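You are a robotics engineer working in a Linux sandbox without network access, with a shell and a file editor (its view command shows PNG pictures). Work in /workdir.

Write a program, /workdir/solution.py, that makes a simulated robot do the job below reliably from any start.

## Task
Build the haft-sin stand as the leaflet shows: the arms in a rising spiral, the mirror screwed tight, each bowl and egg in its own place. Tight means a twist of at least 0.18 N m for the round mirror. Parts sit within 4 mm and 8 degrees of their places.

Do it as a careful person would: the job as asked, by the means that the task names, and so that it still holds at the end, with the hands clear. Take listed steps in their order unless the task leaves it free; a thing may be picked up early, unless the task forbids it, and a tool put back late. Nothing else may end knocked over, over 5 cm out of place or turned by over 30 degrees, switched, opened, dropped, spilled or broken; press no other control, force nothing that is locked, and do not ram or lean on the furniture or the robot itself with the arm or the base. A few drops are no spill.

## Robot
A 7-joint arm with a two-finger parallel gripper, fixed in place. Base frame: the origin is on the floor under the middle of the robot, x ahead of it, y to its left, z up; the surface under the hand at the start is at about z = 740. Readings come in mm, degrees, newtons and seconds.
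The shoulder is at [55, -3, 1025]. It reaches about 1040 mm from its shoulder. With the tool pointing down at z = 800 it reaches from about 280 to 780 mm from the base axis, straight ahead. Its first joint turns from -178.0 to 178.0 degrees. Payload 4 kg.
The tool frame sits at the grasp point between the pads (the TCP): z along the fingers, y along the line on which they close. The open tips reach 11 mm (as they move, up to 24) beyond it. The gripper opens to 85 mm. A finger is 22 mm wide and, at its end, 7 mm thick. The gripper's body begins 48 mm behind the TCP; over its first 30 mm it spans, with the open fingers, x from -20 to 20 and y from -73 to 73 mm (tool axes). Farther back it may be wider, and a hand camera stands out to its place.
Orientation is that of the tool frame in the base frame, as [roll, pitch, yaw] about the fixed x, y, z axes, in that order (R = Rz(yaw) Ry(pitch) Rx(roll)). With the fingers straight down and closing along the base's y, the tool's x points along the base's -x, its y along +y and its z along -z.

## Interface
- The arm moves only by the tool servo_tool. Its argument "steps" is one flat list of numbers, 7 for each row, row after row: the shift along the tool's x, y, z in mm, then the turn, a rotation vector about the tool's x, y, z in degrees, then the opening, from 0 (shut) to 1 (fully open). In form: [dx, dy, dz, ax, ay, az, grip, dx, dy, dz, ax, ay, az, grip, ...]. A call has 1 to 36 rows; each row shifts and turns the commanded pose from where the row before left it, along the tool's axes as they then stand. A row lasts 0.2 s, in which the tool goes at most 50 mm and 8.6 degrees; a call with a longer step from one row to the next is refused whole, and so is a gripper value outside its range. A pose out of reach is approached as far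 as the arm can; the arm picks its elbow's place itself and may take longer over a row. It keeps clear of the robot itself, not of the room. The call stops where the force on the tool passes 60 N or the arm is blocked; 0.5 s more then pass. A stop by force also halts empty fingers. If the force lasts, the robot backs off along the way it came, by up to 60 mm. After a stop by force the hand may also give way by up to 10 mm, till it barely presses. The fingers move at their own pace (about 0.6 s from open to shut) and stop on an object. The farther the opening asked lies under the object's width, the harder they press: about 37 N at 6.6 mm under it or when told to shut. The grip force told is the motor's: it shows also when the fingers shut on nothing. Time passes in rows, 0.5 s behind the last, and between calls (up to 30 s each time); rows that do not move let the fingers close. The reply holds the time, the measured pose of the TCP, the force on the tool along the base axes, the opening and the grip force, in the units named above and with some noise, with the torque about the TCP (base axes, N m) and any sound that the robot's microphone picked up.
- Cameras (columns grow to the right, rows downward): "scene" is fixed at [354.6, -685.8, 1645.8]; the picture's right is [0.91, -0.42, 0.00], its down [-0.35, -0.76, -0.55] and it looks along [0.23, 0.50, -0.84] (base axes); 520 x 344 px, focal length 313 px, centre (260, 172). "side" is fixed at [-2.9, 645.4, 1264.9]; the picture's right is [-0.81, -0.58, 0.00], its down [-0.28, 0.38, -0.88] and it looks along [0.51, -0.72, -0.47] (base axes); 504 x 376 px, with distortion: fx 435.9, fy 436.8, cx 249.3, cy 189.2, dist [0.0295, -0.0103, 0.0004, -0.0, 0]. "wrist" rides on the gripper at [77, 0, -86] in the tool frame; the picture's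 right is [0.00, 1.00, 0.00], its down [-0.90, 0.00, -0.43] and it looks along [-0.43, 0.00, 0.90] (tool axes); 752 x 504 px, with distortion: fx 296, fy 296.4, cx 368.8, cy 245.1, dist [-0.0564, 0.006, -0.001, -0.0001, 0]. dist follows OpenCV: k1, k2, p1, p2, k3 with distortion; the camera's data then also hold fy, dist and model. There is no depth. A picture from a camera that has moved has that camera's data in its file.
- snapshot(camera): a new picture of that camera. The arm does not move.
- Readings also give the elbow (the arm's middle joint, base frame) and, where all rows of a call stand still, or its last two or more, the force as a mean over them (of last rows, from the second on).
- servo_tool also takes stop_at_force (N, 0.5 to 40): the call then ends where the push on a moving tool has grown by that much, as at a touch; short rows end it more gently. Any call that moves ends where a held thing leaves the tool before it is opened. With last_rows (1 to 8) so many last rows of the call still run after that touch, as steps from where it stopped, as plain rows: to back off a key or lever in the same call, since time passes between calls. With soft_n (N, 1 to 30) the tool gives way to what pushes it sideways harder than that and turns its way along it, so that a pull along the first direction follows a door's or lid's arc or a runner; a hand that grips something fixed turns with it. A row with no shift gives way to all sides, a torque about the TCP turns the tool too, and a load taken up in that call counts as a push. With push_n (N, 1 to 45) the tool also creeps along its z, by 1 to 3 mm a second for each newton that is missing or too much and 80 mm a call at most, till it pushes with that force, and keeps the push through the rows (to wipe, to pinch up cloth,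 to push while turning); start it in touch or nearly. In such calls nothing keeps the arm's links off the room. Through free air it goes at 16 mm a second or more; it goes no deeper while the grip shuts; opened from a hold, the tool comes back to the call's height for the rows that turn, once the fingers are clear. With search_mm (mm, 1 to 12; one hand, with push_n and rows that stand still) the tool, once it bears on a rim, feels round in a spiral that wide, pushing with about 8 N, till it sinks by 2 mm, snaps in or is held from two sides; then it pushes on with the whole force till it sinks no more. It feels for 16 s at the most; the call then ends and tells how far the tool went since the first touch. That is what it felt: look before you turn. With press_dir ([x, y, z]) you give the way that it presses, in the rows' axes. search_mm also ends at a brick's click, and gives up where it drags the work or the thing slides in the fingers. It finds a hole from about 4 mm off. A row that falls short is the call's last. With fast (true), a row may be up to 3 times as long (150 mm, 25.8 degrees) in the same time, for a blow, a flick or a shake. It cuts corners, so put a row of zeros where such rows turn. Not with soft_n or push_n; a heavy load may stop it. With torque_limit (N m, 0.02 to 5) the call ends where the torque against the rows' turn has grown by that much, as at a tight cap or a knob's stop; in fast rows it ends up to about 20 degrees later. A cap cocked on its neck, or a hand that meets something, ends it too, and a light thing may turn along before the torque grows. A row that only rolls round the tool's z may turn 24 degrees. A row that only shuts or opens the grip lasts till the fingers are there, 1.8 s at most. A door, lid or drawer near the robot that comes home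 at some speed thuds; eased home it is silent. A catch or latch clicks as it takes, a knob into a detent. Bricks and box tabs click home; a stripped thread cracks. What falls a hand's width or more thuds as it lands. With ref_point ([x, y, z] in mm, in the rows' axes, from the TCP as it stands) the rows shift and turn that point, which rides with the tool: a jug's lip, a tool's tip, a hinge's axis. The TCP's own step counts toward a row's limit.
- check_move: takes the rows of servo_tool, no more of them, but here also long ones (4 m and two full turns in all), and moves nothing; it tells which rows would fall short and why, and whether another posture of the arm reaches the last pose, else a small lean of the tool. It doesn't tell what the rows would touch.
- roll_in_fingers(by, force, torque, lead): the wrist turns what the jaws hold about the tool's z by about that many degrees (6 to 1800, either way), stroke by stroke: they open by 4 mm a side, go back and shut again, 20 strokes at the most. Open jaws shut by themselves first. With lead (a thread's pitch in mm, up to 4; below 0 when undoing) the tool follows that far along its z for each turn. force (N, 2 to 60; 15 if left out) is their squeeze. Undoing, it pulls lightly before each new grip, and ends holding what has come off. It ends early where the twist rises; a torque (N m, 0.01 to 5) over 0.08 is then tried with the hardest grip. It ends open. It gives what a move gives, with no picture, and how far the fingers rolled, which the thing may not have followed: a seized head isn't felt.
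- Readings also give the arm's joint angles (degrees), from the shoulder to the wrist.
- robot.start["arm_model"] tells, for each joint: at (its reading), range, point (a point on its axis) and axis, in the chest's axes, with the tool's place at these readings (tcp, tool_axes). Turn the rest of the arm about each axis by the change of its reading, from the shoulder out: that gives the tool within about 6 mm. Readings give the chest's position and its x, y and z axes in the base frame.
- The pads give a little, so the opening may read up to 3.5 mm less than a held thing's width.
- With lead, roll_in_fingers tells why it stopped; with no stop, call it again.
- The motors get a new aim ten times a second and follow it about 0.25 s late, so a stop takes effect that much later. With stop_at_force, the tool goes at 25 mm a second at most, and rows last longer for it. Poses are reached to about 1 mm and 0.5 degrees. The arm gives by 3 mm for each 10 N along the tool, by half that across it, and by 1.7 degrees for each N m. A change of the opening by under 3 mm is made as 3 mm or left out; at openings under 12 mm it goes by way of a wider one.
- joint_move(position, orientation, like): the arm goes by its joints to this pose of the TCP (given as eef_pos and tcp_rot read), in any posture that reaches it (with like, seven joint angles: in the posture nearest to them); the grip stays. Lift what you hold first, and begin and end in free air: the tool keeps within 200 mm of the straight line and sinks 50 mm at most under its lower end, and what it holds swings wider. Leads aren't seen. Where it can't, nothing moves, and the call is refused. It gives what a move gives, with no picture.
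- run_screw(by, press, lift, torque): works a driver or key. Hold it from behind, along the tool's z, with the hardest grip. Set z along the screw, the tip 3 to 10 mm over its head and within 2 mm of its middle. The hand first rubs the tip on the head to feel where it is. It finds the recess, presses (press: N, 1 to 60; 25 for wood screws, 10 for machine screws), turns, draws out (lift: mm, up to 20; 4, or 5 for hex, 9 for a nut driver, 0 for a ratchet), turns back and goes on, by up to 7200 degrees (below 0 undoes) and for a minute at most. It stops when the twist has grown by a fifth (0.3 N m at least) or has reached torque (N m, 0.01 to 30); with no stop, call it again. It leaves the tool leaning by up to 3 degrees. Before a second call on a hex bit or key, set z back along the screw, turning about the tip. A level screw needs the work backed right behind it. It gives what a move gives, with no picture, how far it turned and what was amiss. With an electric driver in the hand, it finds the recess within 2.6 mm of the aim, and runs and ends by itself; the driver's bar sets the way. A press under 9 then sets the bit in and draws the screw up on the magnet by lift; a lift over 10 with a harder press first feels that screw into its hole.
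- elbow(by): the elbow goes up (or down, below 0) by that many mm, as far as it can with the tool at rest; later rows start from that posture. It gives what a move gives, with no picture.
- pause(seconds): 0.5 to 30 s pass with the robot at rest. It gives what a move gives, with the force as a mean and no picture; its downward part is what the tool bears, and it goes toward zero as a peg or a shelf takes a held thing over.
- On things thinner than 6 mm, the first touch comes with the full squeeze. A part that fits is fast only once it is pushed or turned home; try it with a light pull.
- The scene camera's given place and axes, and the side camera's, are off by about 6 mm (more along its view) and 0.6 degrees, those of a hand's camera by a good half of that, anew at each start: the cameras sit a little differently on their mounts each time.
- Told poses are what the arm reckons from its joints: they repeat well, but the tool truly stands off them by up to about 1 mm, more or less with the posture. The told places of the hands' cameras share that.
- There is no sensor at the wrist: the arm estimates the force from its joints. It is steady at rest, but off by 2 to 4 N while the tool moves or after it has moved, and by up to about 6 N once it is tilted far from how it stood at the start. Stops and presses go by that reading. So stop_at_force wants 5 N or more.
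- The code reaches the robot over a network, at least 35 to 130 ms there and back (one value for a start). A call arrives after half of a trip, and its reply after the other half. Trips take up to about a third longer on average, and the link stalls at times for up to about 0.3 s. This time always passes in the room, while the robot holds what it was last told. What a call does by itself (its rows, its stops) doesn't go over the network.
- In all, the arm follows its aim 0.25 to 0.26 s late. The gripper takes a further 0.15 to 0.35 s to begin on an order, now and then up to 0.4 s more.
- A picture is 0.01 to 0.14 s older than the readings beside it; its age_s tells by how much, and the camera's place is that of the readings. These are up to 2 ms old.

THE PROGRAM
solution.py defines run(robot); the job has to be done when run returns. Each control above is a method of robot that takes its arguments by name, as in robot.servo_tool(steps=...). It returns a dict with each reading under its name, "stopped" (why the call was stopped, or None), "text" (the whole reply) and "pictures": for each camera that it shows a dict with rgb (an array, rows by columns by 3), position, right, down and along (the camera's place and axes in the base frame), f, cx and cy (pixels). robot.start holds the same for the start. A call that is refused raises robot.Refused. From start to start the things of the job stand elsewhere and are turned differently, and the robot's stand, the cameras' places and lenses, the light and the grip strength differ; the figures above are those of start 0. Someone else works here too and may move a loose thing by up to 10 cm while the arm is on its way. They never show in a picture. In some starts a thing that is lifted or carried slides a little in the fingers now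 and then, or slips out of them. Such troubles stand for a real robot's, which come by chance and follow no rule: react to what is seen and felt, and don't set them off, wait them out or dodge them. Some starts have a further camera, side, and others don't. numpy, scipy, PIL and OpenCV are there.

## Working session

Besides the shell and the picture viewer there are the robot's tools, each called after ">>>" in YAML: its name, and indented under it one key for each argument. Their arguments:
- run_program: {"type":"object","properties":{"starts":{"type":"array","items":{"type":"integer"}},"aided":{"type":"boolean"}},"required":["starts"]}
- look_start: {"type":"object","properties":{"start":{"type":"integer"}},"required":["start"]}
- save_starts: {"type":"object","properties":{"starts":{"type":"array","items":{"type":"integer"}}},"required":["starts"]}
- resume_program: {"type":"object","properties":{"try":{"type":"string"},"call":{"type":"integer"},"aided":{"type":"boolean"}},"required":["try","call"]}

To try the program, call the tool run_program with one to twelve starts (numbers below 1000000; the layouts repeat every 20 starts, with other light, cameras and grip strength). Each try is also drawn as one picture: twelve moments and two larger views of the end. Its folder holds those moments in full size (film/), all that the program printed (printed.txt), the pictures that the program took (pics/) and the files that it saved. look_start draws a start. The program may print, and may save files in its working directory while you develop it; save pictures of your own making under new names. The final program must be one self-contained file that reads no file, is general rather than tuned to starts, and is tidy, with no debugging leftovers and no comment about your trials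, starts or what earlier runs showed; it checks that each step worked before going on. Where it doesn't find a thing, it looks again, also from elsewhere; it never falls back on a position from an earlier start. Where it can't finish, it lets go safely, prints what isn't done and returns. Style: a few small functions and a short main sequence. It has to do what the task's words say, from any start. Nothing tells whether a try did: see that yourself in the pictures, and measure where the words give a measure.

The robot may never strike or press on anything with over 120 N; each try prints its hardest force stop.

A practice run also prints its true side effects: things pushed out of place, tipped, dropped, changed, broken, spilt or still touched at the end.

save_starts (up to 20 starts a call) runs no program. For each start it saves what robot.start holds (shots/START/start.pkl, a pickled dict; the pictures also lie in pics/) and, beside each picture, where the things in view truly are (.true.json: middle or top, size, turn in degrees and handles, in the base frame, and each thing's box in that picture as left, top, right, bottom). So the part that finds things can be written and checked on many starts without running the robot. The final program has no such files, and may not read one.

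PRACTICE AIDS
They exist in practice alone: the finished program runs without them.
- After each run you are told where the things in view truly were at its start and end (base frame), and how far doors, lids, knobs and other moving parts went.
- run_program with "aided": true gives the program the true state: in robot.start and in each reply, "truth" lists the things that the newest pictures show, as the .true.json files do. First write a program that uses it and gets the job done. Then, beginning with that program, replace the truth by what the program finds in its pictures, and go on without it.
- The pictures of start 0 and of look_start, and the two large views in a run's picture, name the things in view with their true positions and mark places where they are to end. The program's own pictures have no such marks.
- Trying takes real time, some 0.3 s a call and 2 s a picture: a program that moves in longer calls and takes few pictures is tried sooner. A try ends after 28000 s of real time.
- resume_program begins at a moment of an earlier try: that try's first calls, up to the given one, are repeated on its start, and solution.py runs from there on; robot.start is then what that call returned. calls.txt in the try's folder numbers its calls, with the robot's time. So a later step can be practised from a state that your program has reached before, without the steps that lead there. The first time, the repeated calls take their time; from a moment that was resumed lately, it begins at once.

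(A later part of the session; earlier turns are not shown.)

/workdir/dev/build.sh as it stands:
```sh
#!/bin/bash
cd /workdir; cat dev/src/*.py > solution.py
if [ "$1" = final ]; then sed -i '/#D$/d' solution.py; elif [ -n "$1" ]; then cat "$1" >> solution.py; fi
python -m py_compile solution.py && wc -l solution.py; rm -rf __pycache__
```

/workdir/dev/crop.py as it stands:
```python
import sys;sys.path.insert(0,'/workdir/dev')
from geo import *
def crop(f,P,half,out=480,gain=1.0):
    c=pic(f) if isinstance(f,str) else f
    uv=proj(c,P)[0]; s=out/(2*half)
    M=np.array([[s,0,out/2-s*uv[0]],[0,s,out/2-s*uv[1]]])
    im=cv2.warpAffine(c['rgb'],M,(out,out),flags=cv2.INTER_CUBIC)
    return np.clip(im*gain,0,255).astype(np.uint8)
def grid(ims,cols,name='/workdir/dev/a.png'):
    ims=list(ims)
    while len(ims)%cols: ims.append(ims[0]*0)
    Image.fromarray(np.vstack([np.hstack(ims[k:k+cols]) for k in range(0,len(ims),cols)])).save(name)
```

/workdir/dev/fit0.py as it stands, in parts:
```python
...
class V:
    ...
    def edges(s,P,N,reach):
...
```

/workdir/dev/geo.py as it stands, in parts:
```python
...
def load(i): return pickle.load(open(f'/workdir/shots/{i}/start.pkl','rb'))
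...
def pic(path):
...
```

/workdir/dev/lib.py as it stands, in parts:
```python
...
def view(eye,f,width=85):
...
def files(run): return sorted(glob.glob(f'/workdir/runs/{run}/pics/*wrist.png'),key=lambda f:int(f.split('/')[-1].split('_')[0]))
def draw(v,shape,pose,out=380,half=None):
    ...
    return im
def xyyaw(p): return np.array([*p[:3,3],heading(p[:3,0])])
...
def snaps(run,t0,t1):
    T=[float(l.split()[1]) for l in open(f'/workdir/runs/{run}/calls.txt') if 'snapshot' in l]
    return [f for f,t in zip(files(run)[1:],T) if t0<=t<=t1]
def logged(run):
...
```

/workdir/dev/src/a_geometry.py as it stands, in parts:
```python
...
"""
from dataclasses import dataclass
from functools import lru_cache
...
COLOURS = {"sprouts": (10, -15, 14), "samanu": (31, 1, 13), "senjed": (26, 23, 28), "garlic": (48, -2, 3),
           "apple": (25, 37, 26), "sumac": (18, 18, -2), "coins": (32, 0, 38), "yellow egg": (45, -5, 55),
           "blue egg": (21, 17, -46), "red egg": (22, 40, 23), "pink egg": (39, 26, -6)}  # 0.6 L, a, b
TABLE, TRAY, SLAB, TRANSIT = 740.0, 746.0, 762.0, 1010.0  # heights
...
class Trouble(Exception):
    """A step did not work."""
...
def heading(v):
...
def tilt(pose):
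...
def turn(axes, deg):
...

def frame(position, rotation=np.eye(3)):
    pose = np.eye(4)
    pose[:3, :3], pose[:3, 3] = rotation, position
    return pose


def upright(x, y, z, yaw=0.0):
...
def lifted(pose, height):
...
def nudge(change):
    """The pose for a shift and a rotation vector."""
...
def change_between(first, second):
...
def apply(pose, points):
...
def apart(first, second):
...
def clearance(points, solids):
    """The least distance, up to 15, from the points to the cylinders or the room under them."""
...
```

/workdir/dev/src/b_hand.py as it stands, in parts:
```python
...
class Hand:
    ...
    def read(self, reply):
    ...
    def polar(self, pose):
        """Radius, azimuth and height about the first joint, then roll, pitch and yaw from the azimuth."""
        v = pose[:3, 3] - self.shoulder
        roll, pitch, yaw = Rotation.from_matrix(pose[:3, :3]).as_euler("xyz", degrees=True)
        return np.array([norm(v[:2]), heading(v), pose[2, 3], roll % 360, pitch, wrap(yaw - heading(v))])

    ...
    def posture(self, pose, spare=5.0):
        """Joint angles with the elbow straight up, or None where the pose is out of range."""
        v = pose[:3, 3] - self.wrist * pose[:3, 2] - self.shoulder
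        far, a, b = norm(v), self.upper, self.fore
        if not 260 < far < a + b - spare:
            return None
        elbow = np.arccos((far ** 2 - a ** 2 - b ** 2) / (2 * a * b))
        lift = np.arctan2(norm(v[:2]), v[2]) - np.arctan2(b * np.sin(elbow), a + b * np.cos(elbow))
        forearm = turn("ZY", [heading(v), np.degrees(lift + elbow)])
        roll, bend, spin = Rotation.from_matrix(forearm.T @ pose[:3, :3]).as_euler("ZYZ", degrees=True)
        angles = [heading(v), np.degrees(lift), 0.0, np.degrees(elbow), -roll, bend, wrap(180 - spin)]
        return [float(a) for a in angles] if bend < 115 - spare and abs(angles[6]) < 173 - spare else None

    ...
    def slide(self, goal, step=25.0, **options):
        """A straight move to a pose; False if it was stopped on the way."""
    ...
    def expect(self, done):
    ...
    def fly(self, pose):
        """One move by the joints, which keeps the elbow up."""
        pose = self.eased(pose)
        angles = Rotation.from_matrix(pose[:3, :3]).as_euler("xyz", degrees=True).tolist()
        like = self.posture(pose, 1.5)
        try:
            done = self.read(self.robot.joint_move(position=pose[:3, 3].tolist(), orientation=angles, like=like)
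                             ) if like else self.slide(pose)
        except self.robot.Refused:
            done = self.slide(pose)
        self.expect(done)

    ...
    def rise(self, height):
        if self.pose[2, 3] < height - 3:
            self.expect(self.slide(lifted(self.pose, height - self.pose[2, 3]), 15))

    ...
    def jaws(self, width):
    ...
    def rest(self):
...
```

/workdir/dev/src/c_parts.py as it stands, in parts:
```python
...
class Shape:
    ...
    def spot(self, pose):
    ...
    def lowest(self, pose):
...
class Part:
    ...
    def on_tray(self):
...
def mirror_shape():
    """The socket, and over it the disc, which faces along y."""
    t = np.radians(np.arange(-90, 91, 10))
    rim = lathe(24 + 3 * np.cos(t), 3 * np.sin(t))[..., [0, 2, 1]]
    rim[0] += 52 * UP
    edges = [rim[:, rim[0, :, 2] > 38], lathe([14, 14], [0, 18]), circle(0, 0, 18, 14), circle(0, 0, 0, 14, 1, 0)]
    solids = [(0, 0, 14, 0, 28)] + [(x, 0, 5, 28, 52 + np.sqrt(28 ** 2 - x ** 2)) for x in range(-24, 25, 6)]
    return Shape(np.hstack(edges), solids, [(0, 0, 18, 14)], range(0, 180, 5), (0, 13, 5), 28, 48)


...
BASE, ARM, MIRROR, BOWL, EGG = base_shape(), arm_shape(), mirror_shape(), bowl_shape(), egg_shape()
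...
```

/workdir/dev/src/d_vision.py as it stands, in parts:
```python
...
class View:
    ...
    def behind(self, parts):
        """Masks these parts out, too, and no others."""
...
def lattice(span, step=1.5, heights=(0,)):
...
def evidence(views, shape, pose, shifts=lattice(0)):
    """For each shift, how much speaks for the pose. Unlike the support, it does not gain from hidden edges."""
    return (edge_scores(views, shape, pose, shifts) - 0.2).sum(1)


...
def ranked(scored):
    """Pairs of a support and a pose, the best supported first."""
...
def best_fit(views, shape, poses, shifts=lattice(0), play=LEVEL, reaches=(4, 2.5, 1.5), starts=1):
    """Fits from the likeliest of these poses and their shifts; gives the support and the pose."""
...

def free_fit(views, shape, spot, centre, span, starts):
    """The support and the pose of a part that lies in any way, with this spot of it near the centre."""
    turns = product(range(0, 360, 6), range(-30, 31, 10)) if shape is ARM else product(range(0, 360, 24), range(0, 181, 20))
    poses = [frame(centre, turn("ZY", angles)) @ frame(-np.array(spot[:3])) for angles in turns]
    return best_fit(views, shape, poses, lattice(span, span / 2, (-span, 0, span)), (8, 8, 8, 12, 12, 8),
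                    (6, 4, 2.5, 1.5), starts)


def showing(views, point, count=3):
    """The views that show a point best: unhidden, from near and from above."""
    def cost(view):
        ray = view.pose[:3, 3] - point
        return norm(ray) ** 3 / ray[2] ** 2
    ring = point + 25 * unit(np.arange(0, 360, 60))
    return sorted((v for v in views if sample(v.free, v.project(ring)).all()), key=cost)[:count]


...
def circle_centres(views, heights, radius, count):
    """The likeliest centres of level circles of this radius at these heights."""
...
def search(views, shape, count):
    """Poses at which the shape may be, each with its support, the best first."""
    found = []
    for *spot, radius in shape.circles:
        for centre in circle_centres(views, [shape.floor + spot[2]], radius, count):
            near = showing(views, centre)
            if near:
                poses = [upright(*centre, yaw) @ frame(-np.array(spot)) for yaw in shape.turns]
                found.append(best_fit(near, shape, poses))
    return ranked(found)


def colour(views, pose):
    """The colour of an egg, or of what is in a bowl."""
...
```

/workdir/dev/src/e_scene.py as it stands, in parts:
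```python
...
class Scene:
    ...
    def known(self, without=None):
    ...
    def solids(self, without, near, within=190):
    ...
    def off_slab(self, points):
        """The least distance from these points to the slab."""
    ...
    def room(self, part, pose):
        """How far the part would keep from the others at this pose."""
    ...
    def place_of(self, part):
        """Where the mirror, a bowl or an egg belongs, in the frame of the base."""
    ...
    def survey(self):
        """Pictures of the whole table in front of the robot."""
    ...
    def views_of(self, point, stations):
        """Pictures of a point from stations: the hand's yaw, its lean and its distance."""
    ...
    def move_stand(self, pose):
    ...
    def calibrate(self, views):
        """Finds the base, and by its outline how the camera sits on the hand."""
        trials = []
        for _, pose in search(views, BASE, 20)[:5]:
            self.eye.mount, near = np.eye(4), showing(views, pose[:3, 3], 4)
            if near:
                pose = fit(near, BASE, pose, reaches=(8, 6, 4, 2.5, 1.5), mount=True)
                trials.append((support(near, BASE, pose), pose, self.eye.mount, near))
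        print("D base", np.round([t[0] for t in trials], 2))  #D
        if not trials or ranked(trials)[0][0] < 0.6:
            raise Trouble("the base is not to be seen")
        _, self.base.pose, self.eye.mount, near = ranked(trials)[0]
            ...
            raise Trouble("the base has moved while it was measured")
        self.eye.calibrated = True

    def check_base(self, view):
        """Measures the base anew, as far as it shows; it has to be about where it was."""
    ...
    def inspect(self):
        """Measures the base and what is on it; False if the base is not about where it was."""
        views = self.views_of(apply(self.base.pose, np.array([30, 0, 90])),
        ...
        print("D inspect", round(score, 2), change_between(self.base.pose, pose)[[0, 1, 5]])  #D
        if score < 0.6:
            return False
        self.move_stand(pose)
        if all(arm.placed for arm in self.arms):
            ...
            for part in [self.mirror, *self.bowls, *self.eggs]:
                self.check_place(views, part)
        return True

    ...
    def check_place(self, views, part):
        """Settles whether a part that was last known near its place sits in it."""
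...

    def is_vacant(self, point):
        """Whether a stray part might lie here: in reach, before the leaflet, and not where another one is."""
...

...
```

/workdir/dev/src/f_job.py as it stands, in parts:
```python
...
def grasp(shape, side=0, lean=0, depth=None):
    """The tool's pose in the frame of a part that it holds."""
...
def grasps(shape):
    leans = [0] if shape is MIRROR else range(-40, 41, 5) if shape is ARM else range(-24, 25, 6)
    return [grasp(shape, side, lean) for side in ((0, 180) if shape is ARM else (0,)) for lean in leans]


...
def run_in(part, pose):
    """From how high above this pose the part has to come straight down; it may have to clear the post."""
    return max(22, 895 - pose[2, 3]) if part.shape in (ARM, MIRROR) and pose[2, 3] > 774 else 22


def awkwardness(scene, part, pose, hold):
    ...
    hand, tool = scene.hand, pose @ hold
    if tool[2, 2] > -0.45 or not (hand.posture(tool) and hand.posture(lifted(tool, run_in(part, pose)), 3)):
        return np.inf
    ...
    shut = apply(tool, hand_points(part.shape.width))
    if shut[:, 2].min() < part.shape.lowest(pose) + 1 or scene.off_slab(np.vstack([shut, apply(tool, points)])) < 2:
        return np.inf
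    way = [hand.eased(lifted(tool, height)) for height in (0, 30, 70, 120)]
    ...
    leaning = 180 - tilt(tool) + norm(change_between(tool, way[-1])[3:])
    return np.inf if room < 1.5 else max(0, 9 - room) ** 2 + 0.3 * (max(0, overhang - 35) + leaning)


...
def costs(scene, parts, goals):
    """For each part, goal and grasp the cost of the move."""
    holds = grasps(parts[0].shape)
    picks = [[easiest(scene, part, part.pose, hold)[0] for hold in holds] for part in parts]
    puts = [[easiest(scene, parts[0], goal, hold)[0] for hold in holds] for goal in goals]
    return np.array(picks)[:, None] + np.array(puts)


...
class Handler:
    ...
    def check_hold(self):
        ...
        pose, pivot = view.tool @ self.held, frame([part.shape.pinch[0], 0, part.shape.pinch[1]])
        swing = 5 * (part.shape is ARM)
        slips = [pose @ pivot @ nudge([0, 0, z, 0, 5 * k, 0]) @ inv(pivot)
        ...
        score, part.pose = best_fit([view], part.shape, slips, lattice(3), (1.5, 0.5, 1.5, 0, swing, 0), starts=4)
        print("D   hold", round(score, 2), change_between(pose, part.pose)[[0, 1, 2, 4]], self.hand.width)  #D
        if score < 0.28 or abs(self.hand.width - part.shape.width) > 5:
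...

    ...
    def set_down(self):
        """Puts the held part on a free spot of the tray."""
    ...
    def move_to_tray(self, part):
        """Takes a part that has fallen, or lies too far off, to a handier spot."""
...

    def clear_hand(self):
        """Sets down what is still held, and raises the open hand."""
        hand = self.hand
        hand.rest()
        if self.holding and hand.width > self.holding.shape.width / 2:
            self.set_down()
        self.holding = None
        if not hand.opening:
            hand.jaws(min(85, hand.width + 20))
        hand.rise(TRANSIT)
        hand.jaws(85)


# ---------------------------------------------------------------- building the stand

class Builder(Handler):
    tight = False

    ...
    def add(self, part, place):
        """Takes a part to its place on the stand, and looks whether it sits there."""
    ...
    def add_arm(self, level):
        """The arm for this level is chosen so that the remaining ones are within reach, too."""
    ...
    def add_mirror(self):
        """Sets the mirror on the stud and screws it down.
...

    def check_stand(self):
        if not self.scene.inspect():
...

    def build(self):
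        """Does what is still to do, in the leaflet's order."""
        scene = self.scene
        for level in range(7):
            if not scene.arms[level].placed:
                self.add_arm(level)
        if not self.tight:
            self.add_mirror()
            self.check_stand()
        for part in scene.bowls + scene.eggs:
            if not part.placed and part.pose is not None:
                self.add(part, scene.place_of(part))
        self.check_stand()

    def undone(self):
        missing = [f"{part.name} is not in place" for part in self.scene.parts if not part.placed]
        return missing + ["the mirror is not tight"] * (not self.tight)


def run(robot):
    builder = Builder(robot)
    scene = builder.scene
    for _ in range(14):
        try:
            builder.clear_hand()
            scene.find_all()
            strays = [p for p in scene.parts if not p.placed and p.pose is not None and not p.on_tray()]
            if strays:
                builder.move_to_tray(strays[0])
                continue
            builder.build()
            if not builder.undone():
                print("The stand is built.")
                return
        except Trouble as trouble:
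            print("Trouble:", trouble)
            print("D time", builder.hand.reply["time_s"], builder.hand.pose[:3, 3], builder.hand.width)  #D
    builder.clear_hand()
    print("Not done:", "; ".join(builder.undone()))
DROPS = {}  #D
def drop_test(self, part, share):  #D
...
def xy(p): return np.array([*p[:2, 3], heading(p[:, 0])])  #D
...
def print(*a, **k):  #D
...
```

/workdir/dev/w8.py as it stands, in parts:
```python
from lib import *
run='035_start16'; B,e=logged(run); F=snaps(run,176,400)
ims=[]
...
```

View /workdir/dev/a.png

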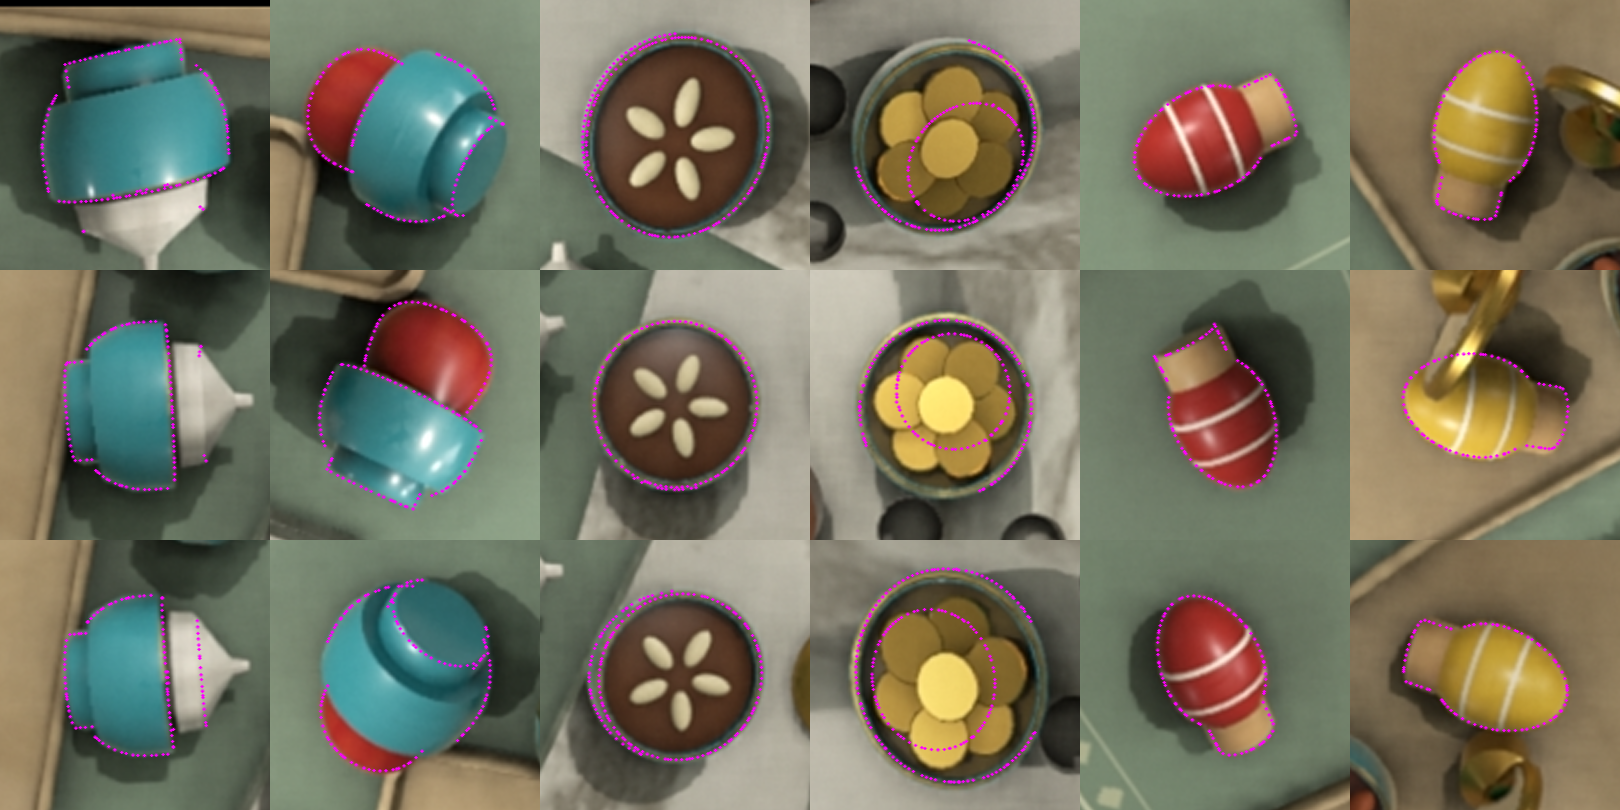

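```bash
cd /workdir/dev; python - <<'E'
p='src/d_vision.py'; s=open(p).read()
a=s.index('def free_fit('); b=s.index('def showing(')
s=s[:a]+'''def free_fit(views, shape, spot, centre, heights, starts):
    """The support and the pose of a part that lies in any way, with this spot of it near the centre."""
    step, pitches = (6, range(-30, 31, 10)) if shape is ARM else (24, range(0, 181, 20))
    poses = [frame(centre, turn("ZY", angles)) @ frame(-np.array(spot[:3]))
             for angles in product(range(0, 360, step), pitches)]
    return best_fit(views, shape, poses, lattice(6 if shape is ARM else 9, 3, heights), (8, 8, 8, 12, 12, 8),
                    (6, 4, 2.5, 1.5), starts)


'''+s[b:]
open(p,'w').write(s)

p='src/e_scene.py'; s=open(p).read()
a=s.index('    def is_vacant(')
s=s[:a]+'''    def may_lie(self, part, pose):
        """Whether a stray part could be so: in reach, before the leaflet, on something and not in another part."""
        middle = pose @ frame([part.shape.pinch[0], 0, part.shape.pinch[1]])
        points = apply(inv(self.base.pose) @ pose, part.shape.edges[0])
        gap = (points[:, 2] - 22 * (abs(points[:, :2] - [50, 0]) < [105, 90]).all(1)).min()
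        return ((inv(self.base.pose) @ middle)[0, 3] > -135 and 280 < self.hand.polar(frame(middle[:3, 3]))[0] < 900
                and gap > -12 and (gap < 12 or self.room(part, pose) < 5)
                and clearance(middle[None, :3, 3], self.solids(part, middle)) > 0)

    def look_closely(self, parts, centre):
        """Gives what lies near this point to the one of these parts that it looks like, if any."""
        views, fits = self.views_of(centre, [(90, -10, 150), (0, 15, 150), (-90, -10, 150)]), []
        for shape, part in {part.shape: part for part in parts}.items():
            score, pose = free_fit(views, shape, shape.circles[0], centre, range(-18, 19, 6), 6)
            standing = best_fit(views, shape, [upright(*pose[:2, 3], TRAY, heading(pose[:, 0]))], lattice(3))
            print("D   close", part.name, round(score, 2), round(standing[0], 2), shape.spot(pose), round(tilt(pose)), round(shape.lowest(pose)), self.may_lie(part, pose))  #D
            score, pose = standing if standing[0] > score - 0.06 else (score, pose)
            if score > 0.45 and self.may_lie(part, pose):
                fits.append((evidence(views, shape, pose)[0], pose, part))
        for _, pose, part in ranked(fits)[:1]:
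            part.pose = pose

    def find_strays(self, views, parts):
        """Looks for these parts wherever and however they may lie."""
        shape, tried = parts[0].shape, []
        guesses = [free_fit(showing(views, centre), shape, spot, centre, (-7, 0, 7), 1) for spot in shape.circles
                   for centre in circle_centres(views, range(754, 930, 14), spot[3], 40)
                   if len(showing(views, centre)) > 1]
        for score, pose in ranked(guesses):
            centre, missing = shape.spot(pose), [part for part in parts if part.pose is None]
            if not missing or score < 0.3 or len(tried) > len(parts) + 2:
                return
            if self.may_lie(missing[0], pose) and all(norm(centre - other) > 15 for other in tried):
                print("D   stray", round(score, 2), centre, round(tilt(pose)))  #D
                tried.append(centre)
                self.look_closely(missing, centre)

    def find_standing(self, views, shape, parts):
        """Finds those of these parts, all of one kind, that stand on a tray."""
        for part in parts:
            part.pose = None
        for score, pose in search(views, shape, 30):
            part = next((p for p in parts if p.pose is None), None)
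            if part and score > 0.4 and self.room(part, pose) > -4 and self.off_slab(pose[None, :3, 3]) > 0:
                print("D", part.name[-3:], round(score, 2), xy(pose), end="; ")  #D
                part.pose = pose
        print()  #D
        if shape in (BOWL, EGG):
            self.tell_apart(views, parts)

    def tell_apart(self, views, parts):
        """Gives the bowls, or the eggs, the poses at which their colours are."""
        poses = [p.pose for p in parts if p.pose is not None]
        misfit = [[norm(colour(views, pose) - COLOURS[p.name]) for pose in poses] for p in parts]
        for part in parts:
            part.pose = None
        for i, j in zip(*linear_sum_assignment(np.square(misfit))):
            parts[i].pose = poses[j]
            print("D", parts[i].name, round(misfit[i][j]), end="; ")  #D
        print()  #D

    def find_base(self, views):
        """Measures the base where it was, or else where the survey shows it; gives the close views."""
        if not self.eye.calibrated:
            return self.calibrate(views)
        try:
            return self.inspect()
        except Trouble:
            for _, pose in search(views, BASE, 20)[:1]:
                self.move_stand(pose)
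            return self.inspect()

    def find_all(self):
        """Looks for the base and for all loose parts. One that has changed its place is looked at closely."""
        before, views = [p.pose for p in self.known() if not p.placed], self.survey()
        close = self.find_base(views)
        kinds = (ARM, self.arms), (EGG, self.eggs), (BOWL, self.bowls), (MIRROR, [self.mirror])
        kinds = [(shape, [p for p in parts if not p.placed]) for shape, parts in kinds]
        for shape, parts in kinds:
            if parts:
                self.find_standing(views, shape, parts)
        changed = [(p, p.shape.spot(p.pose)) for p in self.known(self.base)
                   if before and not p.placed and min(apart(p.pose, old) for old in before) > 5]
        for part, centre in changed:
            part.pose = None
            self.look_closely([part], centre)
        for _, parts in kinds:
            if missing := [p for p in parts if p.pose is None]:
                self.find_strays(views + [view.behind([]) for view in close], missing)
'''
s=s.replace('''        """Finds the base, and by its outline how the camera sits on the hand."""''','''        """Finds the base, and by its outline how the camera sits on the hand; gives the close views."""''')
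s=s.replace('''        self.eye.calibrated = True
''','''        self.eye.calibrated = True
        return near[-7:]
''')
s=s.replace('''"""Measures the base and what is on it; False if the base is not about where it was."""''','''"""Measures the base, which has to be about where it was, and what is on it; gives the views."""''')
s=s.replace('''        if score < 0.6:
            return False
''','''        if score < 0.6:
            raise Trouble("the base is not where it was")
''').replace('''                self.check_place(views, part)
        return True''','''                self.check_place(views, part)
        return views''')
open(p,'w').write(s)

p='src/f_job.py'; s=open(p).read()
s=s.replace('''    leans = [0] if shape is MIRROR else range(-40, 41, 5) if shape is ARM else range(-24, 25, 6)
    return [grasp(shape, side, lean) for side in ((0, 180) if shape is ARM else (0,)) for lean in leans]
''','''    if shape is ARM:
        return [grasp(shape, side, lean) for side in (0, 180) for lean in range(-40, 41, 5)]
    if shape is MIRROR:
        return [grasp(shape)]
    return [grasp(shape, 0, lean, depth) for depth in (None, 6) for lean in range(-24, 25, 6)]
''')
s=s.replace("return max(22, 895 - pose[2, 3]) if","return max(17, 895 - pose[2, 3]) if")
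s=s.replace("hand.posture(lifted(tool, run_in(part, pose)), 3)","hand.posture(lifted(tool, run_in(part, pose)), 2.5)")
s=s.replace('''    if shut[:, 2].min() < part.shape.lowest(pose) + 1 or scene.off_slab(np.vstack([shut, apply(tool, points)])) < 2:
''','''    under = max(0, part.shape.lowest(pose) + 1 - shut[:, 2].min())
    if under > 3 or scene.off_slab(np.vstack([shut, apply(tool, points)])) < 2:
''').replace('''    return np.inf if room < 1.5 else max(0, 9 - room) ** 2 + 0.3 * (max(0, overhang - 35) + leaning)''','''    return np.inf if room < 1 else max(0, 9 - room) ** 2 + 30 * under + 0.3 * (max(0, overhang - 35) + leaning)''')
s=s.replace('''    """For each part, goal and grasp the cost of the move."""
    holds = grasps(parts[0].shape)
''','''    """For each part, goal and grasp the cost of the move; a shallow grasp costs more."""
    holds = grasps(parts[0].shape)
''').replace('''    return np.array(picks)[:, None] + np.array(puts)''','''    return np.array(picks)[:, None] + np.array(puts) + [6 * hold[2, 3] for hold in holds]''')
a=s.index('    def clear_hand(self):'); b=s.index('# ---------------------------------------------------------------- building the stand')
s=s[:a]+'''    def clear_hand(self):
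        """Sets down what is still held, on the tray or else on what is under it, and raises the open hand."""
        hand = self.hand
        hand.rest()
        if self.holding and hand.width > self.holding.shape.width / 2:
            with suppress(Trouble):
                self.set_down()
        if self.holding and hand.width > self.holding.shape.width / 2:
            hand.slide(lifted(hand.pose, TABLE - hand.pose[2, 3]), 8, stop_at_force=9)
        self.holding = None
        if not hand.opening:
            hand.jaws(min(85, hand.width + 20))
        hand.rise(TRANSIT)
        hand.jaws(85)


'''+s[b:]
a=s.index('    def check_stand(self):'); b=s.index('DROPS = {}')
s=s[:a]+'''    def build(self):
        """Does what is still to do, in the leaflet's order."""
        scene = self.scene
        for level in range(7):
            if not scene.arms[level].placed:
                self.add_arm(level)
        if not self.tight:
            self.add_mirror()
            scene.inspect()
        for part in scene.bowls + scene.eggs:
            if not part.placed and part.pose is not None:
                self.add(part, scene.place_of(part))
        scene.inspect()

    def work(self):
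        """One round: a look at everything, then a stray part is brought back or the building goes on."""
        self.clear_hand()
        self.scene.find_all()
        strays = [p for p in self.scene.known(self.scene.base) if not p.placed and not p.on_tray()]
        if strays:
            self.move_to_tray(max(strays, key=lambda part: part.pose[2, 3]))
        else:
            self.build()

    def undone(self):
        missing = [f"{part.name} is not in place" for part in self.scene.parts if not part.placed]
        return list(dict.fromkeys(missing)) + ["the mirror is not tight"] * (not self.tight)


def run(robot):
    builder = Builder(robot)
    debug_start(builder)  #D
    for _ in range(10):
        try:
            builder.work()
            if not builder.undone():
                print("The stand is built.")
                return
        except (Trouble, robot.Refused) as trouble:
            print("Trouble:", trouble)
            if debug_trouble(builder): return  #D
    with suppress(Trouble, robot.Refused):
        builder.clear_hand()
    print("Not done:", "; ".join(builder.undone()) or "the last look at the stand failed")
import pickle, os  #D
RESUME, MAXT, _T = None, 5, []  #D
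def debug_trouble(b):  #D
    sc = b.scene; print("D time", b.hand.reply["time_s"], b.hand.pose[:3, 3], b.hand.width)  #D
    pickle.dump(dict(parts=[(p.pose, p.placed) for p in [sc.base, *sc.arms, *sc.parts[7:]]], mount=sc.eye.mount, spots=b.spots, tight=b.tight, held=b.held, opening=b.hand.opening, holding=b.holding and [*sc.arms, *sc.parts[7:]].index(b.holding)), open("state_%.0f.pkl" % b.hand.reply["time_s"], "wb"))  #D
    _T.append(1); return len(_T) >= MAXT  #D
def debug_start(b):  #D
    if RESUME is None: return  #D
    st, sc = pickle.loads(RESUME), b.scene  #D
    for p, (pose, placed) in zip([sc.base, *sc.parts], st["parts"]): p.pose, p.placed = pose, placed  #D
    sc.eye.mount, sc.eye.calibrated, b.spots, b.tight, b.held, b.hand.opening = st["mount"], True, st["spots"], st["tight"], st["held"], st["opening"]  #D
    b.holding = None if st["holding"] is None else sc.parts[st["holding"]]  #D
'''+s[b:]
open(p,'w').write(s)

p='src/a_geometry.py'; s=open(p).read()
s=s.replace("from dataclasses import","from contextlib import suppress\nfrom dataclasses import"); open(p,'w').write(s)
p='src/b_hand.py'; s=open(p).read()
s=s.replace("self.expect(self.slide(lifted(self.pose, height - self.pose[2, 3]), 15))","self.expect(self.slide(lifted(self.pose, height - self.pose[2, 3]), 15, stop_at_force=20))")
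s=s.replace('''        roll, pitch, yaw = Rotation.from_matrix(pose[:3, :3]).as_euler("xyz", degrees=True)
''','''        roll, pitch, yaw = angles_of(pose[:3, :3], "xyz")
''').replace('''Rotation.from_matrix(forearm.T @ pose[:3, :3]).as_euler("ZYZ", degrees=True)''','''angles_of(forearm.T @ pose[:3, :3], "ZYZ")''').replace('''angles = Rotation.from_matrix(pose[:3, :3]).as_euler("xyz", degrees=True).tolist()''','''angles = angles_of(pose[:3, :3], "xyz").tolist()''')
open(p,'w').write(s)
p='src/a_geometry.py'; s=open(p).read()
s=s.replace('''def frame(position''','''def angles_of(rotation, axes):
    with warnings.catch_warnings():
        warnings.simplefilter("ignore")  # in gimbal lock any of the equal answers will do
        return Rotation.from_matrix(rotation).as_euler(axes, degrees=True)


def frame(position''').replace("from contextlib import suppress","import warnings\nfrom contextlib import suppress"); open(p,'w').write(s)
E
grep -l check_hold *.py; grep -ln "slips" *.py; ./build.sh
```

```text
1296 solution.py
```

```bash
cd /workdir/dev; cat > w12.py <<'E'
from lib import *
import pickle
class R:
    def __init__(s,i): s.start=pickle.load(open(f'/workdir/shots/{i}/start.pkl','rb'))
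run,t0,lay,placed=sys.argv[1],float(sys.argv[2]),int(sys.argv[3]),int(sys.argv[4])
B,e=logged(run); b=Builder(R(lay)); sc=b.scene; sc.eye.mount=e.mount; sc.eye.calibrated=True; sc.base.pose=B
V=[view(sc.eye,f) for f in snaps(run,t0,9999)[:80]]
for k in range(placed): sc.arms[k].pose=B@upright(0,0,36+14*k,k*360/7); sc.arms[k].placed=True
sc.survey=lambda:V[:9]
sc.find_base=lambda views:V[9:13]
def views_of(point,stations):
    n=showing(V[9:],point,3); print('    views',[round(norm(v.pose[:3,3]-point)) for v in n]); return n or V[:1]
sc.views_of=views_of
T0=np.array([0,0,0.]); 
if len(sys.argv)>5: sc.arms[-1].pose=upright(0,0,0)
t=time.time(); sc.find_all(); print(time.time()-t)
for p in sc.parts: print(p.name, None if p.pose is None else (p.shape.spot(p.pose).round(1).tolist(), round(tilt(p.pose))))
E
(OMP_NUM_THREADS=1 python w12.py 035_start9 407 9 2 > o1.txt 2>&1 &) ; OMP_NUM_THREADS=1 timeout 560 python w12.py 034_start10 865 10 0 1 > o2.txt 2>&1; cat o1.txt; echo; cat o2.txt
```

```text
D arm 0.7 [604.16 269.6  179.87]; D arm 0.68 [514.27 332.82   0.  ]; D arm 0.67 [350.23 269.92  -0.09]; D arm 0.65 [604.53 396.1  179.83]; 
D egg 0.81 [ 335.77 -340.16    0.  ]; D egg 0.8 [ 336.3  -403.45    0.  ]; D egg 0.76 [ 335.99 -276.41    0.  ]; D egg 0.72 [ 335.89 -213.51    0.  ]; 
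D yellow egg 17; D blue egg 13; D red egg 11; D pink egg 11; 
D uts 0.79 [ 583.96 -308.54    0.  ]; D anu 0.72 [ 583.9  -394.76    0.  ]; D jed 0.7 [ 408.   -222.52    0.  ]; D lic 0.69 [ 495.31 -221.93    0.  ]; D ple 0.69 [ 583.36 -221.32    0.  ]; D mac 0.62 [ 495.39 -308.75    0.  ]; D ins 0.59 [ 495.1  -395.88    0.  ]; 
D sprouts 4; D samanu 11; D senjed 11; D garlic 5; D apple 9; D sumac 7; D coins 14; 
D ror 0.46 [ 407.89 -364.21   77.57]; 
    views [423, 438, 438]
D   close an arm 0.6 0.61 [522.55 269.79 761.08] 1 745 True
    views [414, 433, 453]
D   close an arm 0.66 0.66 [596.34 332.72 759.97] 1 745 True
    views [433, 433, 438]
D   close an arm 0.68 0.67 [432.4  269.83 757.96] 2 743 True
    views [439, 440, 435]
D   close an arm 0.63 0.63 [522.47 396.14 760.49] 1 745 True
    views [241, 240, 240]
D   close the mirror 0.6 0.6 [ 408.36 -364.09  763.74] 0 746 True
    views [249, 415, 402]
D   close sprouts 0.76 0.77 [ 494.2  -309.26  784.16] 0 751 True
    views [394, 397, 397]
D   close samanu 0.7 0.7 [ 585.19 -222.28  783.92] 13 748 True
    views [410, 410, 430]
D   close senjed 0.52 0.56 [ 409.3  -217.96  790.12] 7 755 False
    views [422, 434, 429]
D   close garlic 0.76 0.76 [ 583.58 -395.15  780.5 ] 0 747 True
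    views [230, 249, 258]
D   close apple 0.78 0.78 [ 496.37 -394.81  777.5 ] 2 744 True
    views [414, 405, 405]
D   close sumac 0.69 0.34 [ 587.08 -306.83  777.85] 30 741 True
    views [394, 394, 277]
D   close coins 0.72 0.71 [ 495.31 -222.86  781.49] 1 748 True
    views [274, 266, 439]
D   close yellow egg 0.79 0.79 [ 336.4  -213.69  775.74] 2 745 True
    views [213, 242, 405]
D   close blue egg 0.73 0.92 [ 335.94 -403.41  772.19] 175 747 True
    views [237, 229, 253]
D   close red egg 0.65 0.83 [ 336.09 -340.01  775.08] 164 750 True
    views [248, 252, 260]
D   close pink egg 0.81 0.8 [ 336.1  -276.6   775.71] 1 745 True
D   stray 0.67 [584.06  15.03 827.35] 32
    views [184, 220, 240]
D   close an arm 0.63 0.26 [584.18  14.89 826.57] 31 763 True
298.66784620285034
an arm ([508.2, 26.9, 790.0], 0)
an arm ([526.8, -41.8, 804.0], 0)
an arm ([522.3, 269.7, 760.0], 0)
an arm ([596.3, 332.8, 760.0], 0)
an arm ([432.3, 269.9, 760.0], 0)
an arm ([522.4, 396.2, 760.0], 0)
an arm ([584.2, 14.9, 826.6], 31)
the mirror ([408.4, -364.1, 764.0], 0)
sprouts ([495.8, -308.5, 779.0], 0)
samanu ([584.5, -221.5, 779.0], 0)
senjed ([403.6, -221.0, 779.0], 0)
garlic ([583.9, -395.0, 779.0], 0)
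apple ([496.1, -394.7, 779.0], 0)
sumac ([587.1, -306.8, 777.9], 30)
coins ([496.3, -221.5, 779.0], 0)
yellow egg ([336.5, -213.7, 776.0], 0)
blue egg ([336.4, -403.3, 776.0], 0)
red egg ([336.6, -339.7, 776.0], 0)
pink egg ([336.2, -276.7, 776.0], 0)
```

```bash
cd /workdir/dev; python - <<'E'
p='src/d_vision.py'; s=open(p).read()
a=s.index('    step, pitches = (6'); b=s.index('    return best_fit(views, shape, poses, lattice(6 if')
s=s[:a]+'''    turns = product(range(0, 360, 6), range(-30, 31, 10)) if shape is ARM else [
        (yaw, pitch) for pitch in range(0, 121 if shape is EGG else 181, 20)
        for yaw in np.arange(0, 360, 360 / (1 + int(17 * np.sin(np.radians(pitch)))))]
    poses = [frame(centre, turn("ZY", angles)) @ frame(-np.array(spot[:3])) for angles in turns]
'''+s[b:]
s=s.replace("found.append(best_fit(near, shape, poses))","found.append(best_fit(near, shape, poses, lattice(1.5)))")
open(p,'w').write(s)
p='w12.py'; s=open(p).read()
s=s.replace("if len(sys.argv)>5: sc.arms[-1].pose=upright(0,0,0)\n","""V0=[view(sc.eye,f) for f in files(run)[1:10]]
for shape,parts in (ARM,sc.arms[placed:]),(EGG,sc.eggs),(BOWL,sc.bowls),(MIRROR,[sc.mirror]): sc.find_standing(V0,shape,parts)
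""")
open(p,'w').write(s)
E
grep -n "circles\b" src/c_parts.py | head; sed -i 's/return Shape(np.hstack(edges), solids, \[(0, 0, 18, 14)\], range(0, 180, 5)/return Shape(np.hstack(edges), solids, [(0, 0, 18, 14), (0, 0, 52, 25.5)], range(0, 180, 5)/' src/c_parts.py
OMP_NUM_THREADS=1 nohup python -u w12.py 034_start10 865 10 0 > o2.txt 2>&1 &
cat > w13.py <<'E'
from lib import *
import re
# all held-arm pictures of run 031/035: evidence-based hold check
for run in ['035_start16','031_start16','031_start11','031_start9','031_start8']:
    try: B,e=logged(run)
    except Exception as x: print(run,x); continue
    L=open(f'/workdir/runs/{run}/calls.txt').read().split('\n'); out=[]
    for f in files(run)[17:70]:
        c=pic(f)
        v=view(e,f,10)
        if v.tool[2,3]<880 or norm(v.tool[:2,3]-B[:2,3])>70 or v.tool[2,3]>945: continue
        best=None
        # which side / lean
        d=apply(inv(v.tool),np.r_[B[:2,3],v.tool[2,3]-20]); side=180 if d[0]>0 else 0
        lean=5*round(np.degrees(np.arcsin(v.tool[2,0]))/5)
        if '035_start16' in run: lean=15
        pose=v.tool@inv(grasp(ARM,side,lean)); pivot=frame([43,0,9])
        slips = [pose @ pivot @ nudge([0, 0, z, 0, 5 * k, 0]) @ inv(pivot) for z in np.arange(-14, 3, 1.5) for k in range(-5, 6)]
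        s,p=best_fit([v], ARM, slips, lattice(3), (1.5, 0.5, 1.5, 0, 5, 0), starts=4)
        if s>0.3: out.append((side,lean,round(s,2),change_between(pose,p)[[0,2,4]].round(1).tolist()))
    print(run,out,flush=True)
E
OMP_NUM_THREADS=1 timeout 550 python w13.py 2>&1 | sed 's/np.float64//g'; cat o2.txt
```

```text
9:    circles: list      # level circles by which it is spotted: x, y, z, radius
19:        return apply(pose, np.array(self.circles[0][:3]))
75:    circles = [(0, 0, 22, 26)] + [(137, y, 22, 12.5) for y in EGG_HOLES.values()]
76:    edges = polygon([(-60, -95, 22), (160, -95, 22), (160, 95, 22), (-60, 95, 22)]) + [circle(*c) for c in circles]
78:    return Shape(np.hstack(edges), solids, circles[::4], range(0, 360, 3), floor=TABLE)
035_start16 [(180, 15, (0.73), [-2.7, -0.7, 10.0]), (180, 15, (0.73), [-2.6, -0.4, 10.2])]
031_start16 [(180, 15, (0.86), [0.0, -1.0, -0.4]), (180, 15, (0.87), [0.0, -0.9, -0.3]), (0, 0, (0.68), [0.5, 0.1, 0.5]), (0, 0, (0.69), [0.5, 0.2, 0.5]), (0, 0, (0.71), [0.0, 0.2, 0.2]), (0, 0, (0.71), [-0.0, 0.7, 0.5]), (180, -5, (0.69), [0.5, -0.3, -0.4]), (180, -5, (0.62), [0.4, -0.1, -0.2]), (180, -5, (0.71), [0.4, -0.4, -0.3]), (180, -5, (0.73), [0.3, -0.3, -0.2]), (180, -5, (0.34), [-0.2, -37.5, 3.2]), (180, 0, (0.68), [-0.2, 0.3, -0.1]), (180, 0, (0.72), [-0.2, 0.4, -0.1]), (0, 0, (0.6), [-0.2, 0.1, 0.7]), (0, 0, (0.63), [-0.3, 0.1, 0.7])]
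031_start11 [(180, 20, (0.78), [-0.8, -1.1, 0.9])]
031_start9 [(0, -10, (0.72), [-0.4, 0.2, 0.2]), (0, -10, (0.67), [-0.4, 0.6, 0.5]), (0, 0, (0.68), [0.3, -6.1, 0.1]), (0, 0, (0.67), [0.3, -6.1, 0.1]), (180, 0, (0.69), [0.3, 0.5, -0.3]), (180, 0, (0.73), [0.2, 0.6, 0.1]), (180, 0, (0.67), [0.2, -5.4, -0.5]), (180, 0, (0.71), [0.2, -5.3, -0.5]), (180, 0, (0.69), [0.6, 0.4, -0.4]), (180, 0, (0.72), [0.5, 0.6, -0.3]), (0, 0, (0.66), [-0.2, 0.7, 0.4]), (0, 0, (0.72), [-0.2, 0.6, 0.4]), (0, 0, (0.61), [-0.2, 0.7, 0.7]), (0, 0, (0.63), [-0.2, 0.7, 0.7])]
031_start8 [(180, 35, (0.76), [-1.3, 0.3, 1.3]), (180, 35, (0.83), [-1.2, 0.2, 0.7]), (0, -5, (0.68), [-0.4, 0.3, 0.0]), (0, -5, (0.64), [-0.4, 0.3, -0.0]), (180, 0, (0.76), [0.0, -0.1, -0.4]), (180, 0, (0.8), [0.0, -0.1, -0.4]), (180, -5, (0.67), [0.8, 0.6, -0.2]), (180, -5, (0.72), [0.7, 0.8, -0.1]), (180, -15, (0.71), [0.5, 0.1, -0.2]), (180, -15, (0.68), [0.4, 0.2, -0.1]), (0, 0, (0.7), [-0.7, 0.4, 0.3]), (0, 0, (0.76), [-0.7, 0.5, 0.4]), (0, 0, (0.65), [-0.3, 0.3, 0.3]), (0, 0, (0.65), [-0.3, 0.5, 0.3])]
D arm 0.73 [343.33 262.63   2.26]; D arm 0.72 [ 430.86  329.31 -177.8 ]; D arm 0.71 [ 592.22  398.73 -177.84]; D arm 0.69 [504.74 332.1    2.29]; D arm 0.69 [ 435.48  202.91 -177.8 ]; D arm 0.69 [338.53 388.98   2.11]; D arm 0.68 [ 597.18  272.3  -177.94]; 
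D egg 0.82 [ 335.53 -333.91    0.  ]; D egg 0.8 [ 335.39 -270.65    0.  ]; D egg 0.78 [ 335.69 -397.49    0.  ]; D egg 0.72 [ 336.09 -460.53    0.  ]; 
D yellow egg 10; D blue egg 7; D red egg 5; D pink egg 8; 
D uts 0.79 [ 583.52 -276.98    0.  ]; D anu 0.79 [ 582.78 -363.88    0.  ]; D jed 0.74 [ 406.07 -277.81    0.  ]; D lic 0.71 [ 494.56 -278.26    0.  ]; D ple 0.7 [ 583.42 -450.51    0.  ]; D mac 0.61 [ 494.96 -364.3     0.  ]; D ins 0.61 [ 495.43 -451.15    0.  ]; 
D sprouts 4; D samanu 5; D senjed 4; D garlic 9; D apple 3; D sumac 6; D coins 4; 
```

```bash
cd /workdir/dev; python - <<'E'
p='src/d_vision.py'; s=open(p).read()
s=s.replace("shifts) - 0.2).sum(1)","shifts) - 0.3).sum(1)")
open(p,'w').write(s)
p='src/f_job.py'; s=open(p).read()
a=s.index('        swing = 5 * (part.shape is ARM)'); b=s.index('        print("D   hold"')
s=s[:a]+'''        fits = []
        for swing in (0, 5) if part.shape is ARM else (0,):  # an arm may have pivoted, too
            slips = [pose @ pivot @ nudge([0, 0, z, 0, 5 * k, 0]) @ inv(pivot)
                     for z in np.arange(-14, 3, 1.5) for k in range(-swing, swing + 1)]
            fits.append(best_fit([view], part.shape, slips, lattice(3), (1.5, 0.5, 1.5, 0, swing, 0), starts=4))
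        score, part.pose = fits[-1] if fits[-1][0] > fits[0][0] + 0.05 else fits[0]
'''+s[b:]
s=s.replace('''print("D   hold", round(score, 2),''','''print("D   hold", np.round([f[0] for f in fits], 2).tolist(),''')
open(p,'w').write(s)
E
sleep 420; cat o2.txt | tail -n +6
```

```text
D ror 0.56 [ 407.81 -420.81   90.77]; 
D arm 0.75 [753.46 236.09 169.8 ]; D arm 0.72 [ 597.18  272.36 -177.72]; D arm 0.71 [338.44 389.01   2.2 ]; D arm 0.7 [ 592.34  398.76 -177.9 ]; D arm 0.7 [504.75 332.06   2.33]; D arm 0.68 [ 435.53  203.06 -177.99]; 
D egg 0.77 [ 335.26 -334.1     0.  ]; 
D pink egg 8; 
D uts 0.83 [ 582.64 -364.11    0.  ]; D anu 0.69 [ 404.04 -278.07    0.  ]; D jed 0.51 [574.95 135.91   0.  ]; D lic 0.47 [651.5  129.81   0.  ]; D ple 0.43 [ 366.35 -154.99    0.  ]; 
D samanu 29; D senjed 5; D garlic 26; D apple 6; D sumac 6; 
D ror 0.48 [ 465.36 -309.98   27.63]; 
    views [239, 239, 240]
D   close an arm 0.8 0.64 [674.75 249.88 753.58] 0 739 True
    views [232, 247, 263]
D   close the mirror 0.33 0.23 [ 464.75 -310.16  747.91] 40 725 False
    views [231, 229, 235]
D   close samanu 0.5 0.2 [649.14 128.72 776.26] 27 739 True
    views [224, 231, 239]
D   close garlic 0.42 0.07 [574.78 141.52 774.81] 44 740 True
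    views [224, 221, 227]
D   close apple 0.32 0.13 [ 360.1  -158.11  756.41] 155 724 False
D   stray 0.7 [446.36  36.46 783.37] 19
    views [209, 242, 229]
D   close an arm 0.74 0.53 [446.87  36.63 783.14] 18 739 True
D   stray 0.86 [594.16 -86.87 783.61] 6
    views [252, 250, 253]
D   close red egg 0.87 0.53 [593.17 -83.52 791.34] 2 761 True
D   stray 0.81 [ 344.16 -157.25  750.46] 86
    views [251, 248, 251]
D   close blue egg 0.78 0.1 [ 347.79 -154.92  755.59] 81 738 True
D   stray 0.69 [ 488.15 -275.33  764.03] 78
    views [244, 244, 244]
D   close yellow egg 0.73 0.13 [ 488.31 -275.41  763.17] 79 745 True
```

```bash
cd /workdir/dev; cat o2.txt | tail -n +32; cat > w14.py <<'E'
from lib import *
run='034_start10'; B,e=logged(run); F=snaps(run,865,9999); V=[view(e,f) for f in F]
c=np.array([465.4,-310,764]); near=showing(V[9:],c,4); ims=[]
s,p=best_fit(near,MIRROR,[upright(465.4,-310,746,y) for y in range(0,180,5)],lattice(6)); print(s,xyyaw(p))
ims+=[draw(v,MIRROR,p,400,half=70*296/norm(v.pose[:3,3]-c)) for v in near]
t=time.time(); s,p=free_fit(near,MIRROR,MIRROR.circles[0],c,range(-18,19,6),6); print(s,xyyaw(p),tilt(p),time.time()-t)
ims+=[draw(v,MIRROR,p,400,half=70*296/norm(v.pose[:3,3]-c)) for v in near]
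grid(ims,4)
E
OMP_NUM_THREADS=1 python w14.py
```

```text
D   stray 0.69 [ 488.15 -275.33  764.03] 78
    views [244, 244, 244]
D   close yellow egg 0.73 0.13 [ 488.31 -275.41  763.17] 79 745 True
0.5534244143845906 [ 465.77 -309.9   746.     27.28]
0.32455441934489276 [ 466.11 -309.81  745.58    2.5 ] 1.2458754855648697 2.5107100009918213
```

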